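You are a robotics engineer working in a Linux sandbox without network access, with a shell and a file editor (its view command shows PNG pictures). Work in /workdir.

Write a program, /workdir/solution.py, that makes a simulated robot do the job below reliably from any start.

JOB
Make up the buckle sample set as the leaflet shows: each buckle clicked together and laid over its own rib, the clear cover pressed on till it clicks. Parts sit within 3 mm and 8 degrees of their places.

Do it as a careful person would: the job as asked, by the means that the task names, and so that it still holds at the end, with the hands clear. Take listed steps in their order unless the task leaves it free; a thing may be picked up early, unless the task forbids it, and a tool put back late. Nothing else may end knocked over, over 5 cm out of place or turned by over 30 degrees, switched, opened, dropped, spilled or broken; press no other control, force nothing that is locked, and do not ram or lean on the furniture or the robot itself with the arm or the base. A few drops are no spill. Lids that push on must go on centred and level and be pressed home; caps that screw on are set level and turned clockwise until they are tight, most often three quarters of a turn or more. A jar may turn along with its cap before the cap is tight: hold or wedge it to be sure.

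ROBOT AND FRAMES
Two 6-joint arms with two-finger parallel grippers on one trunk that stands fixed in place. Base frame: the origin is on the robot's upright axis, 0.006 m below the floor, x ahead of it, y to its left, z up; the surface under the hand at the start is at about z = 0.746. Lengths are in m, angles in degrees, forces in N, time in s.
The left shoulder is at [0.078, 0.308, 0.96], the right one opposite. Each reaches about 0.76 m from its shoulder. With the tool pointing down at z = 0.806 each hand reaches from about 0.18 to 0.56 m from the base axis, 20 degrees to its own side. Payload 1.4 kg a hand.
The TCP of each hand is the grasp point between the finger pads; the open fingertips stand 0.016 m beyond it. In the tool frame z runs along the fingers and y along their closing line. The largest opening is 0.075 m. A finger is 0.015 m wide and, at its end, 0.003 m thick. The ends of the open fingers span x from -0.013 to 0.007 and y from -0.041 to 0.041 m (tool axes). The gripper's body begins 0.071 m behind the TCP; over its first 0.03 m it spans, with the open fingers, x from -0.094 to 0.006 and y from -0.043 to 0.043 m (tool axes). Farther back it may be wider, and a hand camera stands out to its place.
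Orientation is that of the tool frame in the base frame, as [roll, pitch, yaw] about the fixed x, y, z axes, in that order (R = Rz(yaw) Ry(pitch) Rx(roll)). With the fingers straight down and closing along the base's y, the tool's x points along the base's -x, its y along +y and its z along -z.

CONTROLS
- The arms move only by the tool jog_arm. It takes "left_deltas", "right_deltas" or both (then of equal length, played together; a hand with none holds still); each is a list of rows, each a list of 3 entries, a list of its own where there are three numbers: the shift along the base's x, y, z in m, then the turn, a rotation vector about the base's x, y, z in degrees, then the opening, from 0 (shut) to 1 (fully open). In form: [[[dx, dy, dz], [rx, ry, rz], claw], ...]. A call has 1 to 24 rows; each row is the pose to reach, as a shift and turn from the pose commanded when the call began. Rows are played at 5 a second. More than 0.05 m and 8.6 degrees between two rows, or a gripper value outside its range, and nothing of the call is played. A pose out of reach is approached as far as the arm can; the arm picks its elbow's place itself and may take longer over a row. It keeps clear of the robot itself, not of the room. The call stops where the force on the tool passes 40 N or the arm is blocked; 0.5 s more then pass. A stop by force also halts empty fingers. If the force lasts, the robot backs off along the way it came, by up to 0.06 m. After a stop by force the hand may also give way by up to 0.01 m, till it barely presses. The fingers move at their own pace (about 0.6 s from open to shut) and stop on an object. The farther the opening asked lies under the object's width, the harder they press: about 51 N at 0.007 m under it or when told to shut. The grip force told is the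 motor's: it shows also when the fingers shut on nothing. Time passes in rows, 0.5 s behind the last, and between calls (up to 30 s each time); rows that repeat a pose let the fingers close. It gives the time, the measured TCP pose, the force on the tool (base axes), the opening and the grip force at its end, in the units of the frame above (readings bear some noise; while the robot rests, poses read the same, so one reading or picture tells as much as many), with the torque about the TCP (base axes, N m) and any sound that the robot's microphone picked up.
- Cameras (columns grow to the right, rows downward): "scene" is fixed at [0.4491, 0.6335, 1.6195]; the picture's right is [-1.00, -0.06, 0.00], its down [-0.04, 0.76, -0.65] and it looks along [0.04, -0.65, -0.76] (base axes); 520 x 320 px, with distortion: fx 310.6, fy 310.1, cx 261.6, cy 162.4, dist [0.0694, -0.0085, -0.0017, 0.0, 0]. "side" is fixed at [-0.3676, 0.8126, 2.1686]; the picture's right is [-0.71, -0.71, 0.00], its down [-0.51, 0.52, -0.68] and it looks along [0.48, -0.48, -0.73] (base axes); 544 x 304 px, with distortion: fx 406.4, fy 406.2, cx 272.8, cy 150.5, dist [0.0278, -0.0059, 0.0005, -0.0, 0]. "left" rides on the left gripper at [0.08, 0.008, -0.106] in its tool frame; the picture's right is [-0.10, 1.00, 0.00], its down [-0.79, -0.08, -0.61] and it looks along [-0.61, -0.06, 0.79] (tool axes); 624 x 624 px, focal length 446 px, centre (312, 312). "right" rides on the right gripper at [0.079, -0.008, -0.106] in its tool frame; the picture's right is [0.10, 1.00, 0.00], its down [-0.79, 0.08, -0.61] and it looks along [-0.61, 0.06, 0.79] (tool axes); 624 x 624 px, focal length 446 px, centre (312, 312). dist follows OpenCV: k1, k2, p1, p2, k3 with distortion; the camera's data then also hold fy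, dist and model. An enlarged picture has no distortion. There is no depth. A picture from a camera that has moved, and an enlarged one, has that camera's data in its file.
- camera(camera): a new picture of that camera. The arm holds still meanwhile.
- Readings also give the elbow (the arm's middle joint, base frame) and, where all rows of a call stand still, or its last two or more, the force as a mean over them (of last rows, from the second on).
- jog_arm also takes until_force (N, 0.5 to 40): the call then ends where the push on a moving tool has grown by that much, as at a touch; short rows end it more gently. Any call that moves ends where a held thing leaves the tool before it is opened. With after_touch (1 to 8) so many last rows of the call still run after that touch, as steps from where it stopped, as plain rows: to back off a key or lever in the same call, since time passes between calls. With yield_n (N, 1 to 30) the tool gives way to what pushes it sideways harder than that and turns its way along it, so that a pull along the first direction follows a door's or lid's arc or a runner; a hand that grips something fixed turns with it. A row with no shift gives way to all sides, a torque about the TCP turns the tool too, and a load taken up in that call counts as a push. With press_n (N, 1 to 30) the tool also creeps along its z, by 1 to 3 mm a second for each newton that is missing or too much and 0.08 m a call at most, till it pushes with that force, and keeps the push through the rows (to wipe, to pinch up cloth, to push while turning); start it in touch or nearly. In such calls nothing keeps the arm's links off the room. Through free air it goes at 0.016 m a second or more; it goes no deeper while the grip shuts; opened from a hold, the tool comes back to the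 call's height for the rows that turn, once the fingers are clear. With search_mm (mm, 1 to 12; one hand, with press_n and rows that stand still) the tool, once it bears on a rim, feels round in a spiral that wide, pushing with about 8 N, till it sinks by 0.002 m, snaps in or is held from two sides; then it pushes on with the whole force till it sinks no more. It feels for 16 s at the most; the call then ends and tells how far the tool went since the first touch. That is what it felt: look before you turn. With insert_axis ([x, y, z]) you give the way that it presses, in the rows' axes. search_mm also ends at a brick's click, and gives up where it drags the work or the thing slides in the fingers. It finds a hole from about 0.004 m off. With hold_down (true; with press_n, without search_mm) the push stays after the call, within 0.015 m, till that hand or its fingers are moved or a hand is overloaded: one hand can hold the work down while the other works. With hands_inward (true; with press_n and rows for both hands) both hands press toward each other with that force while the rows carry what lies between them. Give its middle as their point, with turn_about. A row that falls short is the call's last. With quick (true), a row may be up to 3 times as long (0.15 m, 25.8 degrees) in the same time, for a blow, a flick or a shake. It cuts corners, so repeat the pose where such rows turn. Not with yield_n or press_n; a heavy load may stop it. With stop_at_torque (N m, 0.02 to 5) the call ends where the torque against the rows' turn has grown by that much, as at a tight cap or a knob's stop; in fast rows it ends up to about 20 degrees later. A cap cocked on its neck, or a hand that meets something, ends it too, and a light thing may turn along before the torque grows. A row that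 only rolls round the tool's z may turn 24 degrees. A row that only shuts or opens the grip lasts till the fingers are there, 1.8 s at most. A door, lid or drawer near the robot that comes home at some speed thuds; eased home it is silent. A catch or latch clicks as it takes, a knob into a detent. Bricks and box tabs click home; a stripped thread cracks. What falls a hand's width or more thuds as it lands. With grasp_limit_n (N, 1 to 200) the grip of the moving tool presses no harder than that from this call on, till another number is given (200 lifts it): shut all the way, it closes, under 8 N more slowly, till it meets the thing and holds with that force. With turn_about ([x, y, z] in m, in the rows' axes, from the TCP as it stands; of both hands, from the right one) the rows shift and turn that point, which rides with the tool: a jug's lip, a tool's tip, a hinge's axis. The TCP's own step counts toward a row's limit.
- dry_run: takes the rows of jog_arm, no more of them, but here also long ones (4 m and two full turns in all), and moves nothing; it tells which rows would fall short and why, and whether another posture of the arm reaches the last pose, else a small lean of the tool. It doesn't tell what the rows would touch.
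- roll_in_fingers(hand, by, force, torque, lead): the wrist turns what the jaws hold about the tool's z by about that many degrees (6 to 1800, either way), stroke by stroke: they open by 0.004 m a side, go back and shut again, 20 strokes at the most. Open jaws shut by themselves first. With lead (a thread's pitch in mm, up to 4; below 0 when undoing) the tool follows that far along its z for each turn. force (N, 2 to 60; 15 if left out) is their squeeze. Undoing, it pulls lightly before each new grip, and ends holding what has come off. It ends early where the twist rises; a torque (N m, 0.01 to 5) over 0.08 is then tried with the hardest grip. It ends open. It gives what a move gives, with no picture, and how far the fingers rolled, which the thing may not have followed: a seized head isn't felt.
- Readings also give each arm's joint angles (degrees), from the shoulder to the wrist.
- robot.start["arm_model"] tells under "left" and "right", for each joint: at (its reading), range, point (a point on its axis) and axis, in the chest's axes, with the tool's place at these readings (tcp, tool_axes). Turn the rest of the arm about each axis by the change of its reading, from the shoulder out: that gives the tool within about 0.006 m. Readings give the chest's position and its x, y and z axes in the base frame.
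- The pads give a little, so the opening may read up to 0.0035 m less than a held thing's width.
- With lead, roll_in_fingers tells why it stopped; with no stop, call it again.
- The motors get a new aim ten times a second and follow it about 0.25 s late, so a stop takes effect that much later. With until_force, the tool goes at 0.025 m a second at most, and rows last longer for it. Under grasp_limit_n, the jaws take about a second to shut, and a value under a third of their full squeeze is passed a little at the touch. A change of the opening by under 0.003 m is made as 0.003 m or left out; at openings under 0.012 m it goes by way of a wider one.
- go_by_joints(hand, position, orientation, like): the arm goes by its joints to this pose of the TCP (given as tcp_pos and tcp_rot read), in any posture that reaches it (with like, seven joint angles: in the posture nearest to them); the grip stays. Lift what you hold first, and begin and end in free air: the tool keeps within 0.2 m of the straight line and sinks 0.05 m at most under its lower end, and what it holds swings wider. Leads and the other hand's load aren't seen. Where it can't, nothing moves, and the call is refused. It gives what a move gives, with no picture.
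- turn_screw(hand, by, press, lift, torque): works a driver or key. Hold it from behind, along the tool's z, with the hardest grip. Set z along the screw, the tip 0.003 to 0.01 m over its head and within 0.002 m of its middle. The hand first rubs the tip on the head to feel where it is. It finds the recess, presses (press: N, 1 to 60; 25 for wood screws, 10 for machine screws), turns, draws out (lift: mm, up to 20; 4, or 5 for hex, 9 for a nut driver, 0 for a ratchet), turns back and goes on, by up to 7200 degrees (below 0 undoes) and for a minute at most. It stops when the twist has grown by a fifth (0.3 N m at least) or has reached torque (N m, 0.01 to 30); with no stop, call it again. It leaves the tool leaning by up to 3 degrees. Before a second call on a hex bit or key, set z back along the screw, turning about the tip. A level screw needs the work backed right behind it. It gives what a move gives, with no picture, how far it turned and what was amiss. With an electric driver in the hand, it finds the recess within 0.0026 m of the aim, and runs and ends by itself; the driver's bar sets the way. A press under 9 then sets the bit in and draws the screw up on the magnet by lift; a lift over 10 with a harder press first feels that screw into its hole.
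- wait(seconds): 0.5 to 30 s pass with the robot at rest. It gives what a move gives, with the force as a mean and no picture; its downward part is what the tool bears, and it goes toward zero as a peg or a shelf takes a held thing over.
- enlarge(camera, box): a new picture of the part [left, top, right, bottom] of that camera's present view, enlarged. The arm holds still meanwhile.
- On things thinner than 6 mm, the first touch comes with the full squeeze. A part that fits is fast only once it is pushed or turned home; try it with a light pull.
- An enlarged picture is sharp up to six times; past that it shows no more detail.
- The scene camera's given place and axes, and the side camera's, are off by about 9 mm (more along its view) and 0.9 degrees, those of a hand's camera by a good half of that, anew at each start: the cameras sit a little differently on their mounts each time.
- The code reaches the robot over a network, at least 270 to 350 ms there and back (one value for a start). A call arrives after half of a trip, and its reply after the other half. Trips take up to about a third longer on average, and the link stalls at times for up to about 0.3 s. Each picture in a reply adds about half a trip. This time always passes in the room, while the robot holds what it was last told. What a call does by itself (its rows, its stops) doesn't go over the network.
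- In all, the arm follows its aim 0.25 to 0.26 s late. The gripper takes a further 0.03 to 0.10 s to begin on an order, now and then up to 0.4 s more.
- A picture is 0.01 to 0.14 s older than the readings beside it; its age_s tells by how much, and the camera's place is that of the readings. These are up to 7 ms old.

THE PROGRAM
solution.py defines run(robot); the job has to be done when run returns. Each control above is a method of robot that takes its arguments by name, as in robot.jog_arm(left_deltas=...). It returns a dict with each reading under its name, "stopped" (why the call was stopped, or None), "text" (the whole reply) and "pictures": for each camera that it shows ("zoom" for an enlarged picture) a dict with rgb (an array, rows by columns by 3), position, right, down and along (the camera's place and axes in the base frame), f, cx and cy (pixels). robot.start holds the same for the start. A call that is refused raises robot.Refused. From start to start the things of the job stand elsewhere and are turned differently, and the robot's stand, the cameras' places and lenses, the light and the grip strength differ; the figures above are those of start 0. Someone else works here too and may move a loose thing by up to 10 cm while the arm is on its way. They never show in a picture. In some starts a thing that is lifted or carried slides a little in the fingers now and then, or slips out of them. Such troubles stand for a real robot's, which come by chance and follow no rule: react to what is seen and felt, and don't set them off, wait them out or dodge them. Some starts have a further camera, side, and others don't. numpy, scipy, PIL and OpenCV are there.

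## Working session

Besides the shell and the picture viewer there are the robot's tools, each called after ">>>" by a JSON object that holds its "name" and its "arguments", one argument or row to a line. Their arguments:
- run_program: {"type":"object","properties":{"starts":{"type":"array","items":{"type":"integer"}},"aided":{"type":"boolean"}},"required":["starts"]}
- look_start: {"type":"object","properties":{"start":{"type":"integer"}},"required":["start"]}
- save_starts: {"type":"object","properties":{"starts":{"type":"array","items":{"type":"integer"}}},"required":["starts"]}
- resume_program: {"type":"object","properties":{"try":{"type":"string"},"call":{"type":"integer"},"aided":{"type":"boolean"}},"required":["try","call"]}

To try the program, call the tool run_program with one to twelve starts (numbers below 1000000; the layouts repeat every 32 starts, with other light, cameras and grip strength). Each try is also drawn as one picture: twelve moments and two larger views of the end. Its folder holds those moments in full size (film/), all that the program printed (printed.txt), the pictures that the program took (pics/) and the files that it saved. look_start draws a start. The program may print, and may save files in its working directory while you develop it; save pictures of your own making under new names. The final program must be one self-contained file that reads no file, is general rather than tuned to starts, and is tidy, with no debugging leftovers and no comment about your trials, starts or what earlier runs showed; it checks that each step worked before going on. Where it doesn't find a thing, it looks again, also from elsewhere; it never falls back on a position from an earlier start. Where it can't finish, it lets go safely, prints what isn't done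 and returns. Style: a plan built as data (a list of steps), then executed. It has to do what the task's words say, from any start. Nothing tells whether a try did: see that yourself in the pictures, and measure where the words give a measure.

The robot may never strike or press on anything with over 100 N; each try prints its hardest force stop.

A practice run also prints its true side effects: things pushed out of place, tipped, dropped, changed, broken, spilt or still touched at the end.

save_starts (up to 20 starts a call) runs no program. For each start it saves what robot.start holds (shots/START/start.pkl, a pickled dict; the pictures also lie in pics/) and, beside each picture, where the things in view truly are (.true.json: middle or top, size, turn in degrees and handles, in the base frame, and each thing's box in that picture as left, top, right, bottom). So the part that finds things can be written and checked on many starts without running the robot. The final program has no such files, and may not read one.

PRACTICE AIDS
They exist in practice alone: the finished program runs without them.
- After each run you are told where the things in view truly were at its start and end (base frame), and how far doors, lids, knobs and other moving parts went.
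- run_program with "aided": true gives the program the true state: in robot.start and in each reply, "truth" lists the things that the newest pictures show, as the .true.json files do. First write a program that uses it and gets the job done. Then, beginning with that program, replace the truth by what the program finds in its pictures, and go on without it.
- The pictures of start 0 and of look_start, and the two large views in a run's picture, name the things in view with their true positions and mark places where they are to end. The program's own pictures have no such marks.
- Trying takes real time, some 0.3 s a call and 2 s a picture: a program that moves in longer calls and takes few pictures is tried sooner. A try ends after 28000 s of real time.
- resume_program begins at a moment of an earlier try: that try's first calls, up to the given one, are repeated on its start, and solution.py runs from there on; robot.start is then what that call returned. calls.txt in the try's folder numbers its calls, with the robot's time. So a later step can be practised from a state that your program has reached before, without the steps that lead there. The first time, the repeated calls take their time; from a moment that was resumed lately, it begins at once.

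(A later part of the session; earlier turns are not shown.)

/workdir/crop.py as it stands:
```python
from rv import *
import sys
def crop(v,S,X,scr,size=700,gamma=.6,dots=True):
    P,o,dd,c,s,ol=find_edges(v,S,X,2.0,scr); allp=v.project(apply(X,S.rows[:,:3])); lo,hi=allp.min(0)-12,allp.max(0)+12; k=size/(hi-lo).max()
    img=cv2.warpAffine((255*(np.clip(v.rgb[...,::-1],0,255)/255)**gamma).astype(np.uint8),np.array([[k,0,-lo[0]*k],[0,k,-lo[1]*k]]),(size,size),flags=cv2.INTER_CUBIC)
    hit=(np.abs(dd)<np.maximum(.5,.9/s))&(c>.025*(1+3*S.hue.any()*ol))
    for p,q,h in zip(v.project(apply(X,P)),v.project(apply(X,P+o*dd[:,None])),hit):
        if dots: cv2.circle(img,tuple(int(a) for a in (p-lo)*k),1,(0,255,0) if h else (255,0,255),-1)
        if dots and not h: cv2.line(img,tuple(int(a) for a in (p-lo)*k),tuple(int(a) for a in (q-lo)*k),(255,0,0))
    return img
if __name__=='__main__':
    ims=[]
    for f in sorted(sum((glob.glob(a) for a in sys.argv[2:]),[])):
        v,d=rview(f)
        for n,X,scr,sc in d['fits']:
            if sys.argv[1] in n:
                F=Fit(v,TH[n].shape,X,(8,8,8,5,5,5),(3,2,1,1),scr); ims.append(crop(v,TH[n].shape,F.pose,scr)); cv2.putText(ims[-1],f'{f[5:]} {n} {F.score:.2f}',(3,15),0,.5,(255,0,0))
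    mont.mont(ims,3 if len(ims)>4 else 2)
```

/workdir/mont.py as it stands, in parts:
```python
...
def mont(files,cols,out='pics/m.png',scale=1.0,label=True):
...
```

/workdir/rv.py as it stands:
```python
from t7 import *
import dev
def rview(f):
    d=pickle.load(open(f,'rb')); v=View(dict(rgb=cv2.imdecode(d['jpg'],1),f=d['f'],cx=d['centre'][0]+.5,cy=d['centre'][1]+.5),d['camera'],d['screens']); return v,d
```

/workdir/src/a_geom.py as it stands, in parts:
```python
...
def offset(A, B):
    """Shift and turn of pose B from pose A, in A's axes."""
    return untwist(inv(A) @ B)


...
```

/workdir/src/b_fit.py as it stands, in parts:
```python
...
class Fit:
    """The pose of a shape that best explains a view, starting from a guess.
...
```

View /workdir/pics/m.png

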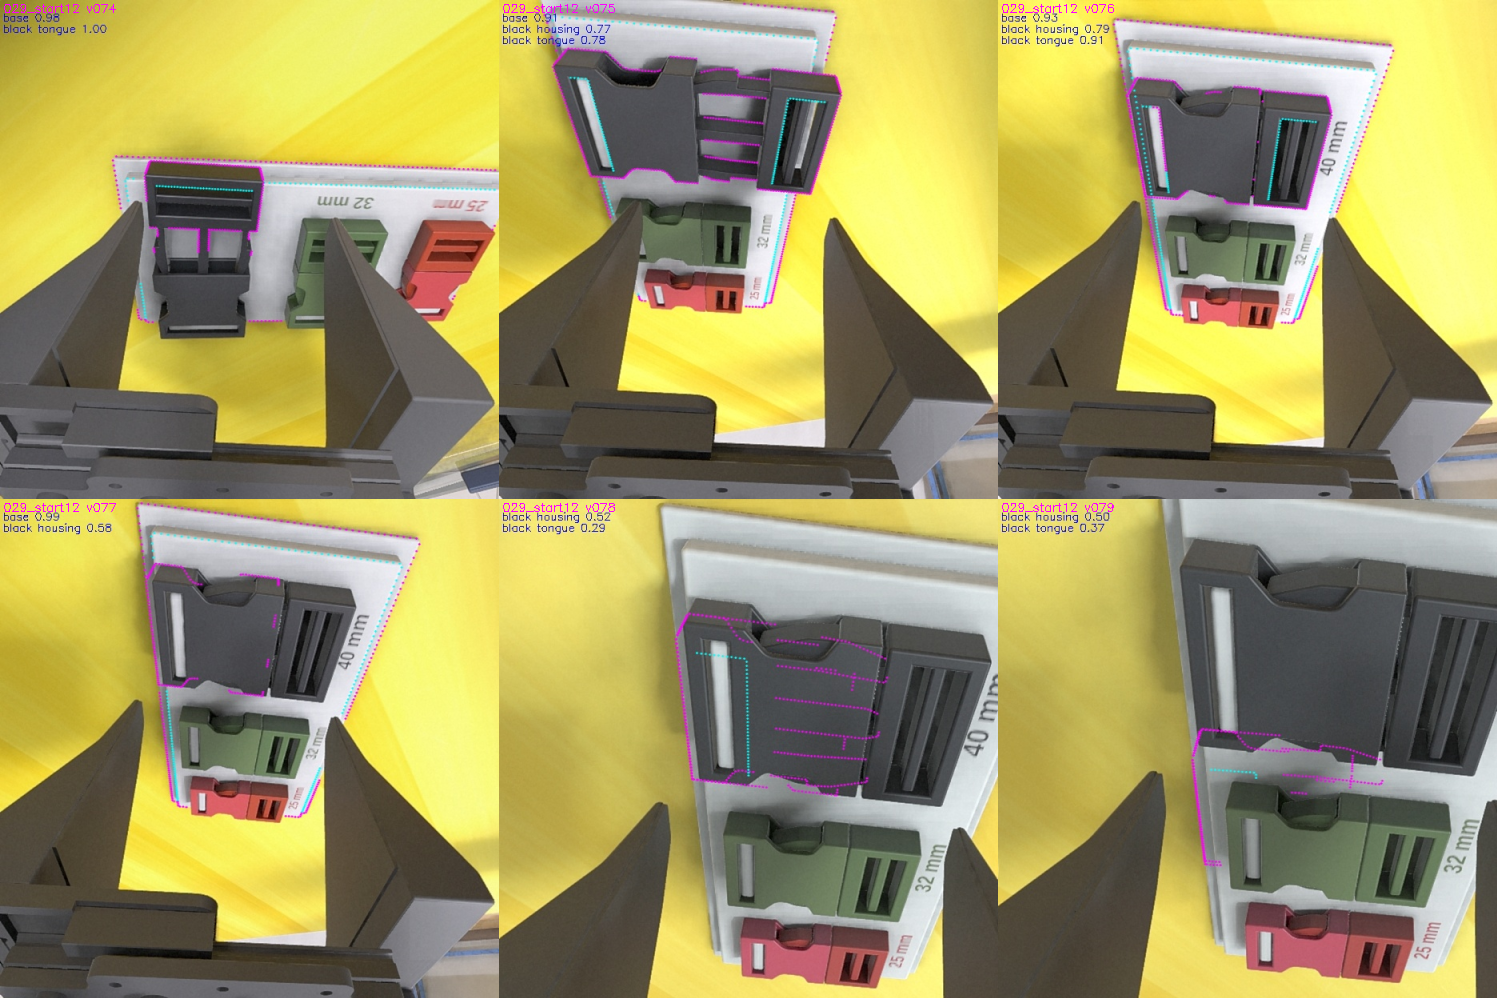

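```bash
cd /workdir && cat > t21.py <<'E'
from crop import *
ims=[]
for f in sys.argv[2:]:
    v,d=rview(f); st=d['state']
    for n,X,scr,sc in d['fits']:
        if sys.argv[1] in n:
            X0=st['things'][n][0]; S=TH[n].shape; F=Fit(v,S,X0,(3,3,.3,.3,.3,3),(2,1.5,1,1),scr); G=Fit(v,S,X0,(15,15,8,1.5,1.5,10),(5,3,2,1,1),scr); print(F.score,F.merit,offset(X0,F.pose),G.score,G.merit,offset(X0,G.pose))
            ims+=[crop(v,S,F.pose,scr),crop(v,S,G.pose,scr)]
mont.mont(ims[::2]+ims[1::2],len(ims)//2)
E
python3 t21.py 'black housing' runs/029_start12/v07[567].pkl
```

```text
0.7727272727272727 0.4269306753356461 [-1.15  1.83  0.1   0.03  0.04 -0.48] 0.7727272727272727 0.42905034151311755 [-0.81  1.48  0.84 -0.18  0.06 -0.43]
0.4714285714285714 0.19075847500114484 [-0.63  1.66 -0.   -0.02 -0.01  1.33] 0.4536082474226804 0.20884213859281547 [-0.85 -4.48 -0.5  -0.14 -0.12  1.41]
0.869281045751634 0.3862271272639184 [ 0.25 -0.73  0.   -0.03  0.01 -0.09] 0.5337423312883436 0.29901057730124975 [ 0.3   1.35  0.08 -0.4   0.12  0.11]
```

View /workdir/pics/m.png

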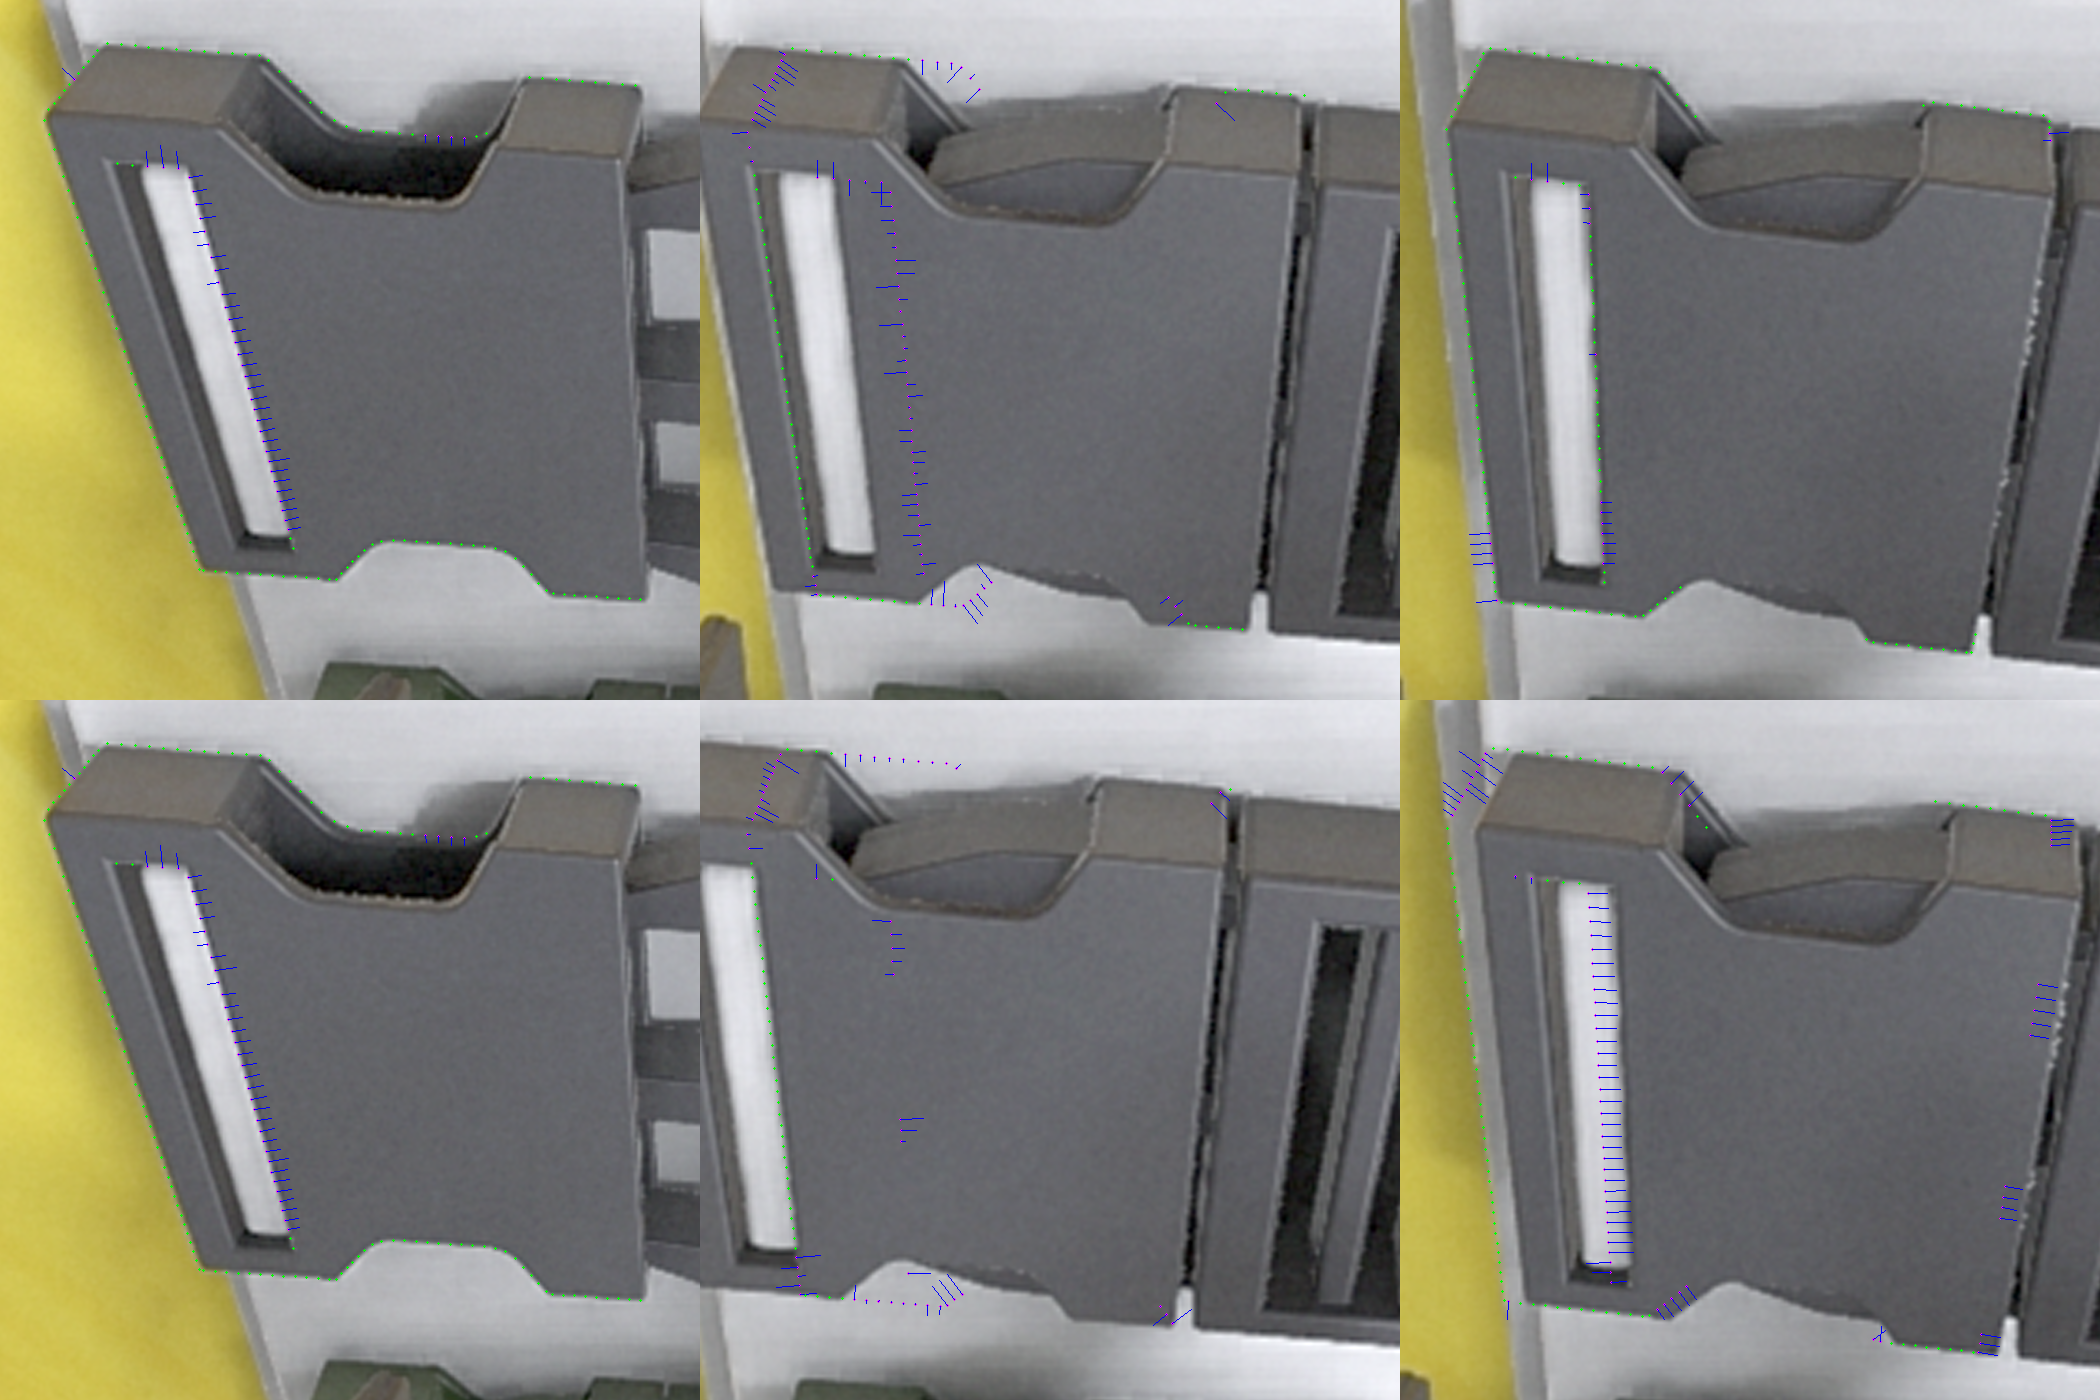

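```bash
cd /workdir && ls && wc -l src/* && cat mk.sh st.sh exp/o.py
```

```text
basefits.pkl
bench7.pkl
c2.py
c3.py
c4.py
c6.py
c7.py
crop.py
dev.py
ed.py
exp
kin.py
lay_map.py
lib1.py
miss.py
mk.sh
mont.py
mv.py
old
pics
plan.py
runs
rv.py
shots
solution.py
src
st.sh
start0
t1.py
t10.py
t11.py
t12.py
t13.py
t14.py
t15.py
t16.py
t17.py
t18.py
t19.py
t2.py
t20.py
t21.py
t3.py
t4.py
t5.py
t6.py
t7.py
t8.py
t9.py
  150 src/a_geom.py
  242 src/b_fit.py
  191 src/c_shapes.py
   83 src/cc_find.py
  227 src/d_arm.py
  107 src/e_bench.py
  215 src/f_eyes.py
  114 src/g_hands.py
  267 src/h_job.py
 1596 total
#!/bin/bash
# mk.sh [exp files]: solution.py = src/*.py + experiment
cd /workdir; python3 - "$@" <<'P'
import sys,glob
open('solution.py','w').write('\n\n'.join(open(f).read().strip('\n')+'\n' for f in sorted(glob.glob('src/*.py'))+sys.argv[1:]))
compile(open('solution.py').read(),'solution.py','exec')
P
python3 -c "print('STATE=%r'%open('$1','rb').read())" > exp/state.py
STOP_AFTER="click the black"; MOST_FAILURES=1
```

```bash
cd /workdir && cat src/a_geom.py src/b_fit.py
```

```text
"""Makes up the buckle sample set: housings over their ribs, tongues clicked in, cover pressed on.

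Lengths are in mm and angles in degrees. Poses are 4 x 4 matrices. Every thing has its origin on
its underside, with z up and, once assembled, y pointing from the base's labels to its ribs.
"""
import copy
import itertools
from collections import Counter, namedtuple
from functools import partial

import cv2
import numpy as np
from scipy.optimize import least_squares
from scipy.spatial import ConvexHull
from scipy.spatial.transform import Rotation

inv, norm = np.linalg.inv, np.linalg.norm


# ---------------------------------------------------------------- poses

def shift(x=0.0, y=0.0, z=0.0):
    T = np.eye(4)
    T[:3, 3] = x, y, z
    return T


def turn(axis, angle):
    c, s = np.cos(np.radians(angle)), np.sin(np.radians(angle))
    i, j = (axis + 1) % 3, (axis + 2) % 3
    T = np.eye(4)
    T[i, i], T[i, j], T[j, i], T[j, j] = c, -s, s, c
    return T


def rx(angle):
    return turn(0, angle)


def ry(angle):
    return turn(1, angle)


def rz(angle):
    return turn(2, angle)


def pose(rotation, position):
    T = shift(*position)
    T[:3, :3] = rotation
    return T


def apply(T, points):
    return np.asarray(points, float) @ T[:3, :3].T + T[:3, 3]


def twist(x):
    return pose(Rotation.from_rotvec(x[3:], degrees=True).as_matrix(), x[:3])


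def untwist(T):
    return np.r_[T[:3, 3], Rotation.from_matrix(T[:3, :3]).as_rotvec(degrees=True)]


def offset(A, B):
    """Shift and turn of pose B from pose A, in A's axes."""
    return untwist(inv(A) @ B)


def yaw_of(T):
    return np.degrees(np.arctan2(T[1, 0], T[0, 0]))


def level(T):
    return shift(*T[:3, 3]) @ rz(yaw_of(T))


def slope_of(T):
    return np.degrees(np.arccos(min(T[2, 2], 1)))


def eased(count):
    """Shares of a way that begin and end slowly."""
    s = np.linspace(0, 1, int(np.ceil(1.5 * max(count, 1))) + 1)[1:]
    return s * s * (3 - 2 * s)


def wrap(angle, period=360):
    return (angle + period / 2) % period - period / 2


def unit(v):
    return v / np.maximum(norm(v, axis=-1, keepdims=True), 1e-9)


# ---------------------------------------------------------------- kinematics

SIDE = {"left": 1, "right": -1}
UPPER_ARM, FOREARM, WRIST = 264.0, np.hypot(245, 60), 74.0
STRAIGHT = np.degrees(np.arctan2(60, 245))          # elbow angle of the stretched arm
WRIST_TO_TCP = np.array([44.0, 0.0, 166.3])
JOINT_MIN = np.array([-120, -60, STRAIGHT + 17, -88, -88, -118])
JOINT_MAX = np.array([120, 118, 160, 88, 88, 118])
DOWN = ry(180)                                      # fingers down, camera toward the robot
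TIP = 16.0                                          # fingertips beyond the TCP


def shoulder(hand):
    return np.array([60.0, 300.0 * SIDE[hand], 960.0])


def chain(hand, q):
    """Frames at the shoulder, elbow, forearm's end, wrist and TCP."""
    A = shift(*shoulder(hand)) @ rz(q[0]) @ shift(20) @ ry(q[1])
    B = A @ shift(z=UPPER_ARM) @ ry(q[2] - STRAIGHT)
    C = B @ shift(z=FOREARM) @ ry(q[3] + STRAIGHT - 90)
    D = C @ shift(WRIST) @ rz(q[4]) @ rx(q[5]) @ ry(90)
    return A, B, C, D, D @ shift(*WRIST_TO_TCP)


def forward(hand, q):
    return chain(hand, q)[-1]


def jacobian(hand, q, point=np.eye(4)):
    """Shift and turn, per degree of each joint, of a pose that rides with the tool."""
    here = forward(hand, q) @ point
    return np.array([offset(here, forward(hand, q + d) @ point) for d in 0.1 * np.eye(6)]).T / 0.1


def inverse(hand, T):
    """Joint angles for a TCP pose; beyond the arm's length, those that come nearest."""
    w = apply(T, -WRIST_TO_TCP) - shoulder(hand)
    azimuth = np.arctan2(w[1], w[0])
    M = rz(-np.degrees(azimuth)) @ T @ ry(-90)
    pitch = np.arctan2(-M[2, 0], M[0, 0])
    r, z = np.hypot(w[0], w[1]) - 20 - WRIST * np.cos(pitch), w[2] + WRIST * np.sin(pitch)
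    cosine = (r * r + z * z - UPPER_ARM ** 2 - FOREARM ** 2) / (2 * UPPER_ARM * FOREARM)
    bend = max(np.arccos(np.clip(cosine, -1, 1)), np.radians(JOINT_MIN[2] - STRAIGHT))
    lean = np.arctan2(r, z) - np.arctan2(FOREARM * np.sin(bend), UPPER_ARM + FOREARM * cosine)
    q = np.degrees([azimuth, lean, bend, pitch - lean - bend,
                    np.arcsin(np.clip(M[1, 0], -1, 1)), np.arctan2(-M[1, 2], M[1, 1])])
    return q + [0, 0, STRAIGHT, 90 - STRAIGHT, 0, 0]


def leeway(hand, T):
    """Least distance of any joint from its limit at this pose; not above zero out of reach."""
    q = inverse(hand, T)
    return min((q - JOINT_MIN).min(), (JOINT_MAX - q).min())
# ---------------------------------------------------------------- pictures and edge fitting

GRAZING = 0.22                                      # a face seen flatter than this mirrors the room


class View:
    """A picture without distortion and the pose of its camera."""

    def __init__(self, picture, camera=None, screens=()):
        self.rgb = picture["rgb"].astype(np.float32)
        self.f = picture["f"]
        self.centre = np.array([picture["cx"], picture["cy"]]) - 0.5
        self.camera = camera_pose(picture) if camera is None else camera
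        self.eye = self.camera[:3, 3]
        self.size = np.array(self.rgb.shape[1::-1])
        self.screens = list(screens)                # (solids, pose) of what hides the room
        if picture.get("dist") is not None:
            K = np.array([[self.f, 0, self.centre[0]], [0, self.f, self.centre[1]], [0, 0, 1]])
            lens = K.copy()
            lens[1, 1] = picture.get("fy", self.f)
            self.rgb = cv2.undistort(self.rgb, lens, np.array(picture["dist"], float), None, K)

    def bare(self):
        """The same view with nothing marked as hidden."""
        view = copy.copy(self)
        view.screens = []
        return view

    def project(self, points):
        c = (np.asarray(points) - self.eye) @ self.camera[:3, :3]
        return self.centre + self.f * c[..., :2] / np.maximum(c[..., 2:], 1)

    def on_plane(self, pixels, z):
        flat = (np.asarray(pixels, float) - self.centre) / self.f
        rays = np.concatenate([flat, np.ones_like(flat[..., :1])], -1) @ self.camera[:3, :3].T
        return self.eye + rays * (z - self.eye[2]) / np.minimum(rays[..., 2:], -1e-3)

    def box(self, point, radius):
        """The part of the picture that shows `radius` mm round a point."""
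        half = self.size / 2 * min(2 * radius * self.f / norm(point - self.eye) / self.size.min(), 1)
        middle = np.clip(self.project(point), half, self.size - half)
        return [int(round(v)) for v in np.r_[middle - half, middle + half]]

    def shows(self, points, screens=(), border=4):
        pixels = self.project(points)
        seen = ((pixels > border) & (pixels < self.size - 1 - border)).all(1)
        for solids, X in self.screens + list(screens):
            back = inv(X)
            seen &= ~crossed(solids, apply(back, self.eye), apply(back, points), -1.2, 10)
        return seen


def camera_pose(picture):
    axes = np.column_stack([picture["right"], picture["down"], picture["along"]])
    return pose(Rotation.from_matrix(axes).as_matrix(), 1000 * np.array(picture["position"]))


def take_view(robot, name, camera, point=None, radius=None, screens=()):
    """A new view; with a point, enlarged so that it shows `radius` mm round it."""
    if point is None:
        picture = robot.camera(camera=name)["pictures"][name]
    else:
        box = View(robot.start["pictures"][name], camera).box(point, radius)
        picture = robot.enlarge(camera=name, box=box)["pictures"]["zoom"]
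    return View(picture, camera, screens)


def sample(image, pixels):
    pixels = pixels.astype(np.float32)
    return cv2.remap(image, pixels[..., 0], pixels[..., 1], cv2.INTER_LINEAR,
                     borderMode=cv2.BORDER_REPLICATE)


def hull(points):
    return np.unique(ConvexHull(points).equations.round(4), axis=0)


def prism(polygon, z0, z1):
    return hull([(x, y, z) for x, y in polygon for z in (z0, z1)])


def rect(x0, x1, y0, y1):
    return [(x0, y0), (x1, y0), (x1, y1), (x0, y1)]


def mirrored(points):
    return [(-x, y) for x, y in points[::-1]]


def crossed(solids, eye, points, shrink, reach):
    """Whether each ray from the eye, `reach` times as far as its point, meets a convex solid."""
    hit = np.zeros(len(points), bool)
    for planes in solids:
        slope = (points - eye) @ planes[:, :3].T
        slope[np.abs(slope) < 1e-9] = 1e-9
        t = -(planes[:, :3] @ eye + planes[:, 3] + shrink) / slope
        enters = np.maximum(np.where(slope < 0, t, 0).max(1), 0)
        hit |= enters < np.minimum(np.where(slope > 0, t, reach).min(1), reach)
    return hit


class Shape:
    """Points along a thing's edges, with the convex solids that hide some of them from view.

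    Each edge has a `tone`, a mix of red, green and blue that rises outward where the edge is part
    of the outline. With `inner` 1 an edge also counts where it hides more of the thing itself,
    with 2 also where it is only a crease; there the picture darkens outward. `hue` is the way
    that the colour, apart from its brightness, changes outward across the outline; it is heeded
    only where the picture has less blue than `palest`.
    """

    def __init__(self, spacing, hue=(0, 0, 0), palest=300):
        self.spacing, self.hue, self.palest = spacing, np.array(hue, float), palest
        self.solids, self.rows = [], np.zeros((0, 17))

    def edge(self, a, b, face, side, tone, fillet=0.0, inner=0):
        a, b = np.array(a, float), np.array(b, float)
        count = max(1, int(round(norm(b - a) / self.spacing)))
        points = a + np.outer((np.arange(count) + 0.5) / count, b - a)
        rest = np.r_[unit(b - a), face, side, tone, fillet, inner]
        self.rows = np.vstack([self.rows, np.hstack([points, np.tile(rest, (count, 1))])])

    def rim(self, polygon, z, up, tone, fillet=0.0, inner=0, closed=True):
        """Level edges round an anticlockwise polygon (clockwise for a hole)."""
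        for a, b in zip(polygon, polygon[1:] + polygon[:1] * closed):
            side = unit(np.array([b[1] - a[1], a[0] - b[0], 0.0]))
            self.edge((*a, z), (*b, z), (0, 0, up), side, tone, fillet, inner)

    def posts(self, corners, z0, z1, tone, fillet):
        middle = np.mean(corners, axis=0)
        for corner in corners:
            sx, sy = np.sign(corner - middle)
            self.edge((*corner, z0 + 1), (*corner, z1 - 1), (sx, 0, 0), (0, sy, 0), tone, fillet)

    def box(self, corners, z0, z1, tone, fillet):
        self.rim(corners, z1, 1, tone, fillet)
        self.rim(corners, z0, -1, tone, fillet)
        self.posts(corners, z0, z1, tone, fillet)

    def rise(self, change, colour, tone, outline=True):
        """How much a change of a colour looks like an edge; shadows change no hue, so count less."""
        grey = unit(colour + 1)
        tint = change - grey * (change * grey).sum(-1, keepdims=True)
        heed = outline * np.clip((self.palest - colour[..., 2]) / 40, 0, 1)
        return (change * tone).sum(-1) + heed * np.maximum(tint @ self.hue, 0)

    def seen_from(self, view, X, screens):
        """Visible edge points, their directions, outward normals, tones and outline flags."""
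        points, along, face, side, tone = (self.rows[:, i:i + 3] for i in range(0, 15, 3))
        fillet, inner = self.rows[:, 15], self.rows[:, 16]
        eye = apply(inv(X), view.eye)
        rays = unit(points - eye)
        across = np.cross(along, rays)
        out = unit(across)
        facing = -np.array([(rays * face).sum(1), (rays * side).sum(1)])
        crease = facing[0] * facing[1] > 0
        mirrors = (facing.max(0) > 0.025) & (facing.max(0) < GRAZING)
        outward = side + face * np.where(crease, -1, 1)[:, None]
        out *= np.where((out * outward).sum(1) < 0, -1, 1)[:, None]
        keep = (~crease | (inner > 1)) & (norm(across, axis=1) > 0.3) & ~mirrors
        keep &= view.shows(apply(X, points), screens)
        keep[keep] = ~crossed(self.solids, eye, points[keep], 0.1, 1)
        backed = np.zeros((3, len(points)), bool)   # whether more of the thing lies just outside
        for row, beyond in zip(backed, (0.15, 0.9, 1.5)):
            row[keep] = crossed(self.solids, eye, (points + beyond * out)[keep], 0, 10)
        outline = keep & ~crease & ~backed[0] & ~backed[1]
        keep &= outline | (inner > 0) & backed[2]
        tone = np.where(outline[:, None], tone, -0.5)
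        rounding = np.where(crease, 0, fillet * (1 - (out * outward).sum(1)))
        points = points + out * rounding[:, None] - (0.3 * fillet * crease)[:, None] * (face + side)
        return points[keep], along[keep], out[keep], tone[keep], outline[keep], keep


def find_edges(view, shape, X, reach, screens=()):
    """Looks across each visible edge point, `reach` mm either way, for the step in the picture.

    Gives the points, their normals, the steps' offsets and contrasts, pixels per mm and the
    outline flags.
    """
    points, along, out, tone, outline, _ = shape.seen_from(view, X, screens)
    if len(points) < 8:
        return None
    pixels = view.project(apply(X, points))
    tangent = unit(view.project(apply(X, points + 0.1 * along)) - pixels)
    normal = (view.project(apply(X, points + 0.1 * out)) - pixels) / 0.1
    normal -= tangent * (normal * tangent).sum(1, keepdims=True)
    scale = np.maximum(norm(normal, axis=1), 1e-3)
    half = int(np.clip(reach * np.median(scale), 3, 70))
    steps = np.arange(-half - 3, half + 4)
    lines = pixels[:, None] + steps[None, :, None] * unit(normal)[:, None]
    colours = sum(sample(view.rgb, lines + k * tangent[:, None]) for k in (-2, -1, 0, 1, 2)) / 5
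    colours = cv2.GaussianBlur(colours, (9, 1), 0.7 + half / 40, borderType=cv2.BORDER_REPLICATE)
    mean = cv2.blur(colours, (13, 1), borderType=cv2.BORDER_REPLICATE)
    slope = shape.rise(colours[:, 3:-1] - colours[:, 1:-3], mean[:, 2:-2], tone[:, None], outline[:, None])
    light = mean[:, 3:-3].max(2) + 25
    before, here, after = slope[:, :-2], slope[:, 1:-1], slope[:, 2:]
    contrast = np.where((here >= before) & (here > after), np.maximum(here, 0) / light, 0)
    best = np.arange(len(points)), (contrast * np.exp(-(steps[3:-3] / half) ** 2)).argmax(1)
    fine = 0.5 * (after - before)[best] / np.maximum((2 * here - before - after)[best], 1e-6)
    found = (best[1] - half + np.clip(fine, -0.5, 0.5)) / scale
    return points, out, found, contrast[best], scale, outline


class Fit:
    """The pose of a shape that best explains a view, starting from a guess.

    `spread` is how far the pose may be expected to lie from `prior`, along and about its own axes.
    `score` is the share of the visible edges that were found where the pose puts them; `merit`
    also weighs their number and contrast, to choose between fits.
    """

    def __init__(self, view, shape, guess, spread, reaches, screens=(), prior=None):
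        self.pose, self.score, self.merit, self.count = guess, 0.0, 0.0, 0
        prior = guess if prior is None else prior
        stiffness = np.diag(1 / np.square(np.array(spread, float)))
        for reach in reaches:
            edges = find_edges(view, shape, self.pose, reach, screens)
            if edges is None:
                return
            points, out, found, contrast, scale, outline = edges
            trust = np.minimum(contrast / max(np.median(contrast), 0.03), 1) ** 2
            trust *= np.where(outline, 1, 0.5)
            A = np.hstack([out, np.radians(np.cross(points, out))])
            pull = stiffness @ offset(self.pose, prior)
            step = np.zeros(6)
            for softness in (1.0, 0.5, 0.3, 0.2, 0.2):
                miss = (found - A @ step) / np.maximum(softness * reach, 0.6 / scale)
                weight = trust * scale ** 2 / (1 + miss ** 2) ** 2 / (2 + 3 * reach ** 2)
                information = A.T @ (A * weight[:, None]) + stiffness
                step = np.linalg.solve(information, A.T @ (weight * found) + pull)
            self.pose = self.pose @ twist(step)
        edges = find_edges(view, shape, self.pose, 2.0, screens)
        if edges is not None:
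            _, _, found, contrast, scale, outline = edges
            hits = np.abs(found) < np.maximum(0.5, 0.9 / scale)
            contrast = contrast / np.where(outline & shape.hue.any(), 4, 1)
            hits &= contrast > 0.025
            self.score, self.count = hits.mean(), len(hits)
            nearness = 1 / (1 + (found / np.maximum(0.7, 1.2 / scale)) ** 4)
            self.merit = np.sum(np.sqrt(contrast) * nearness * (1 + outline)) / (self.count + 60)
```

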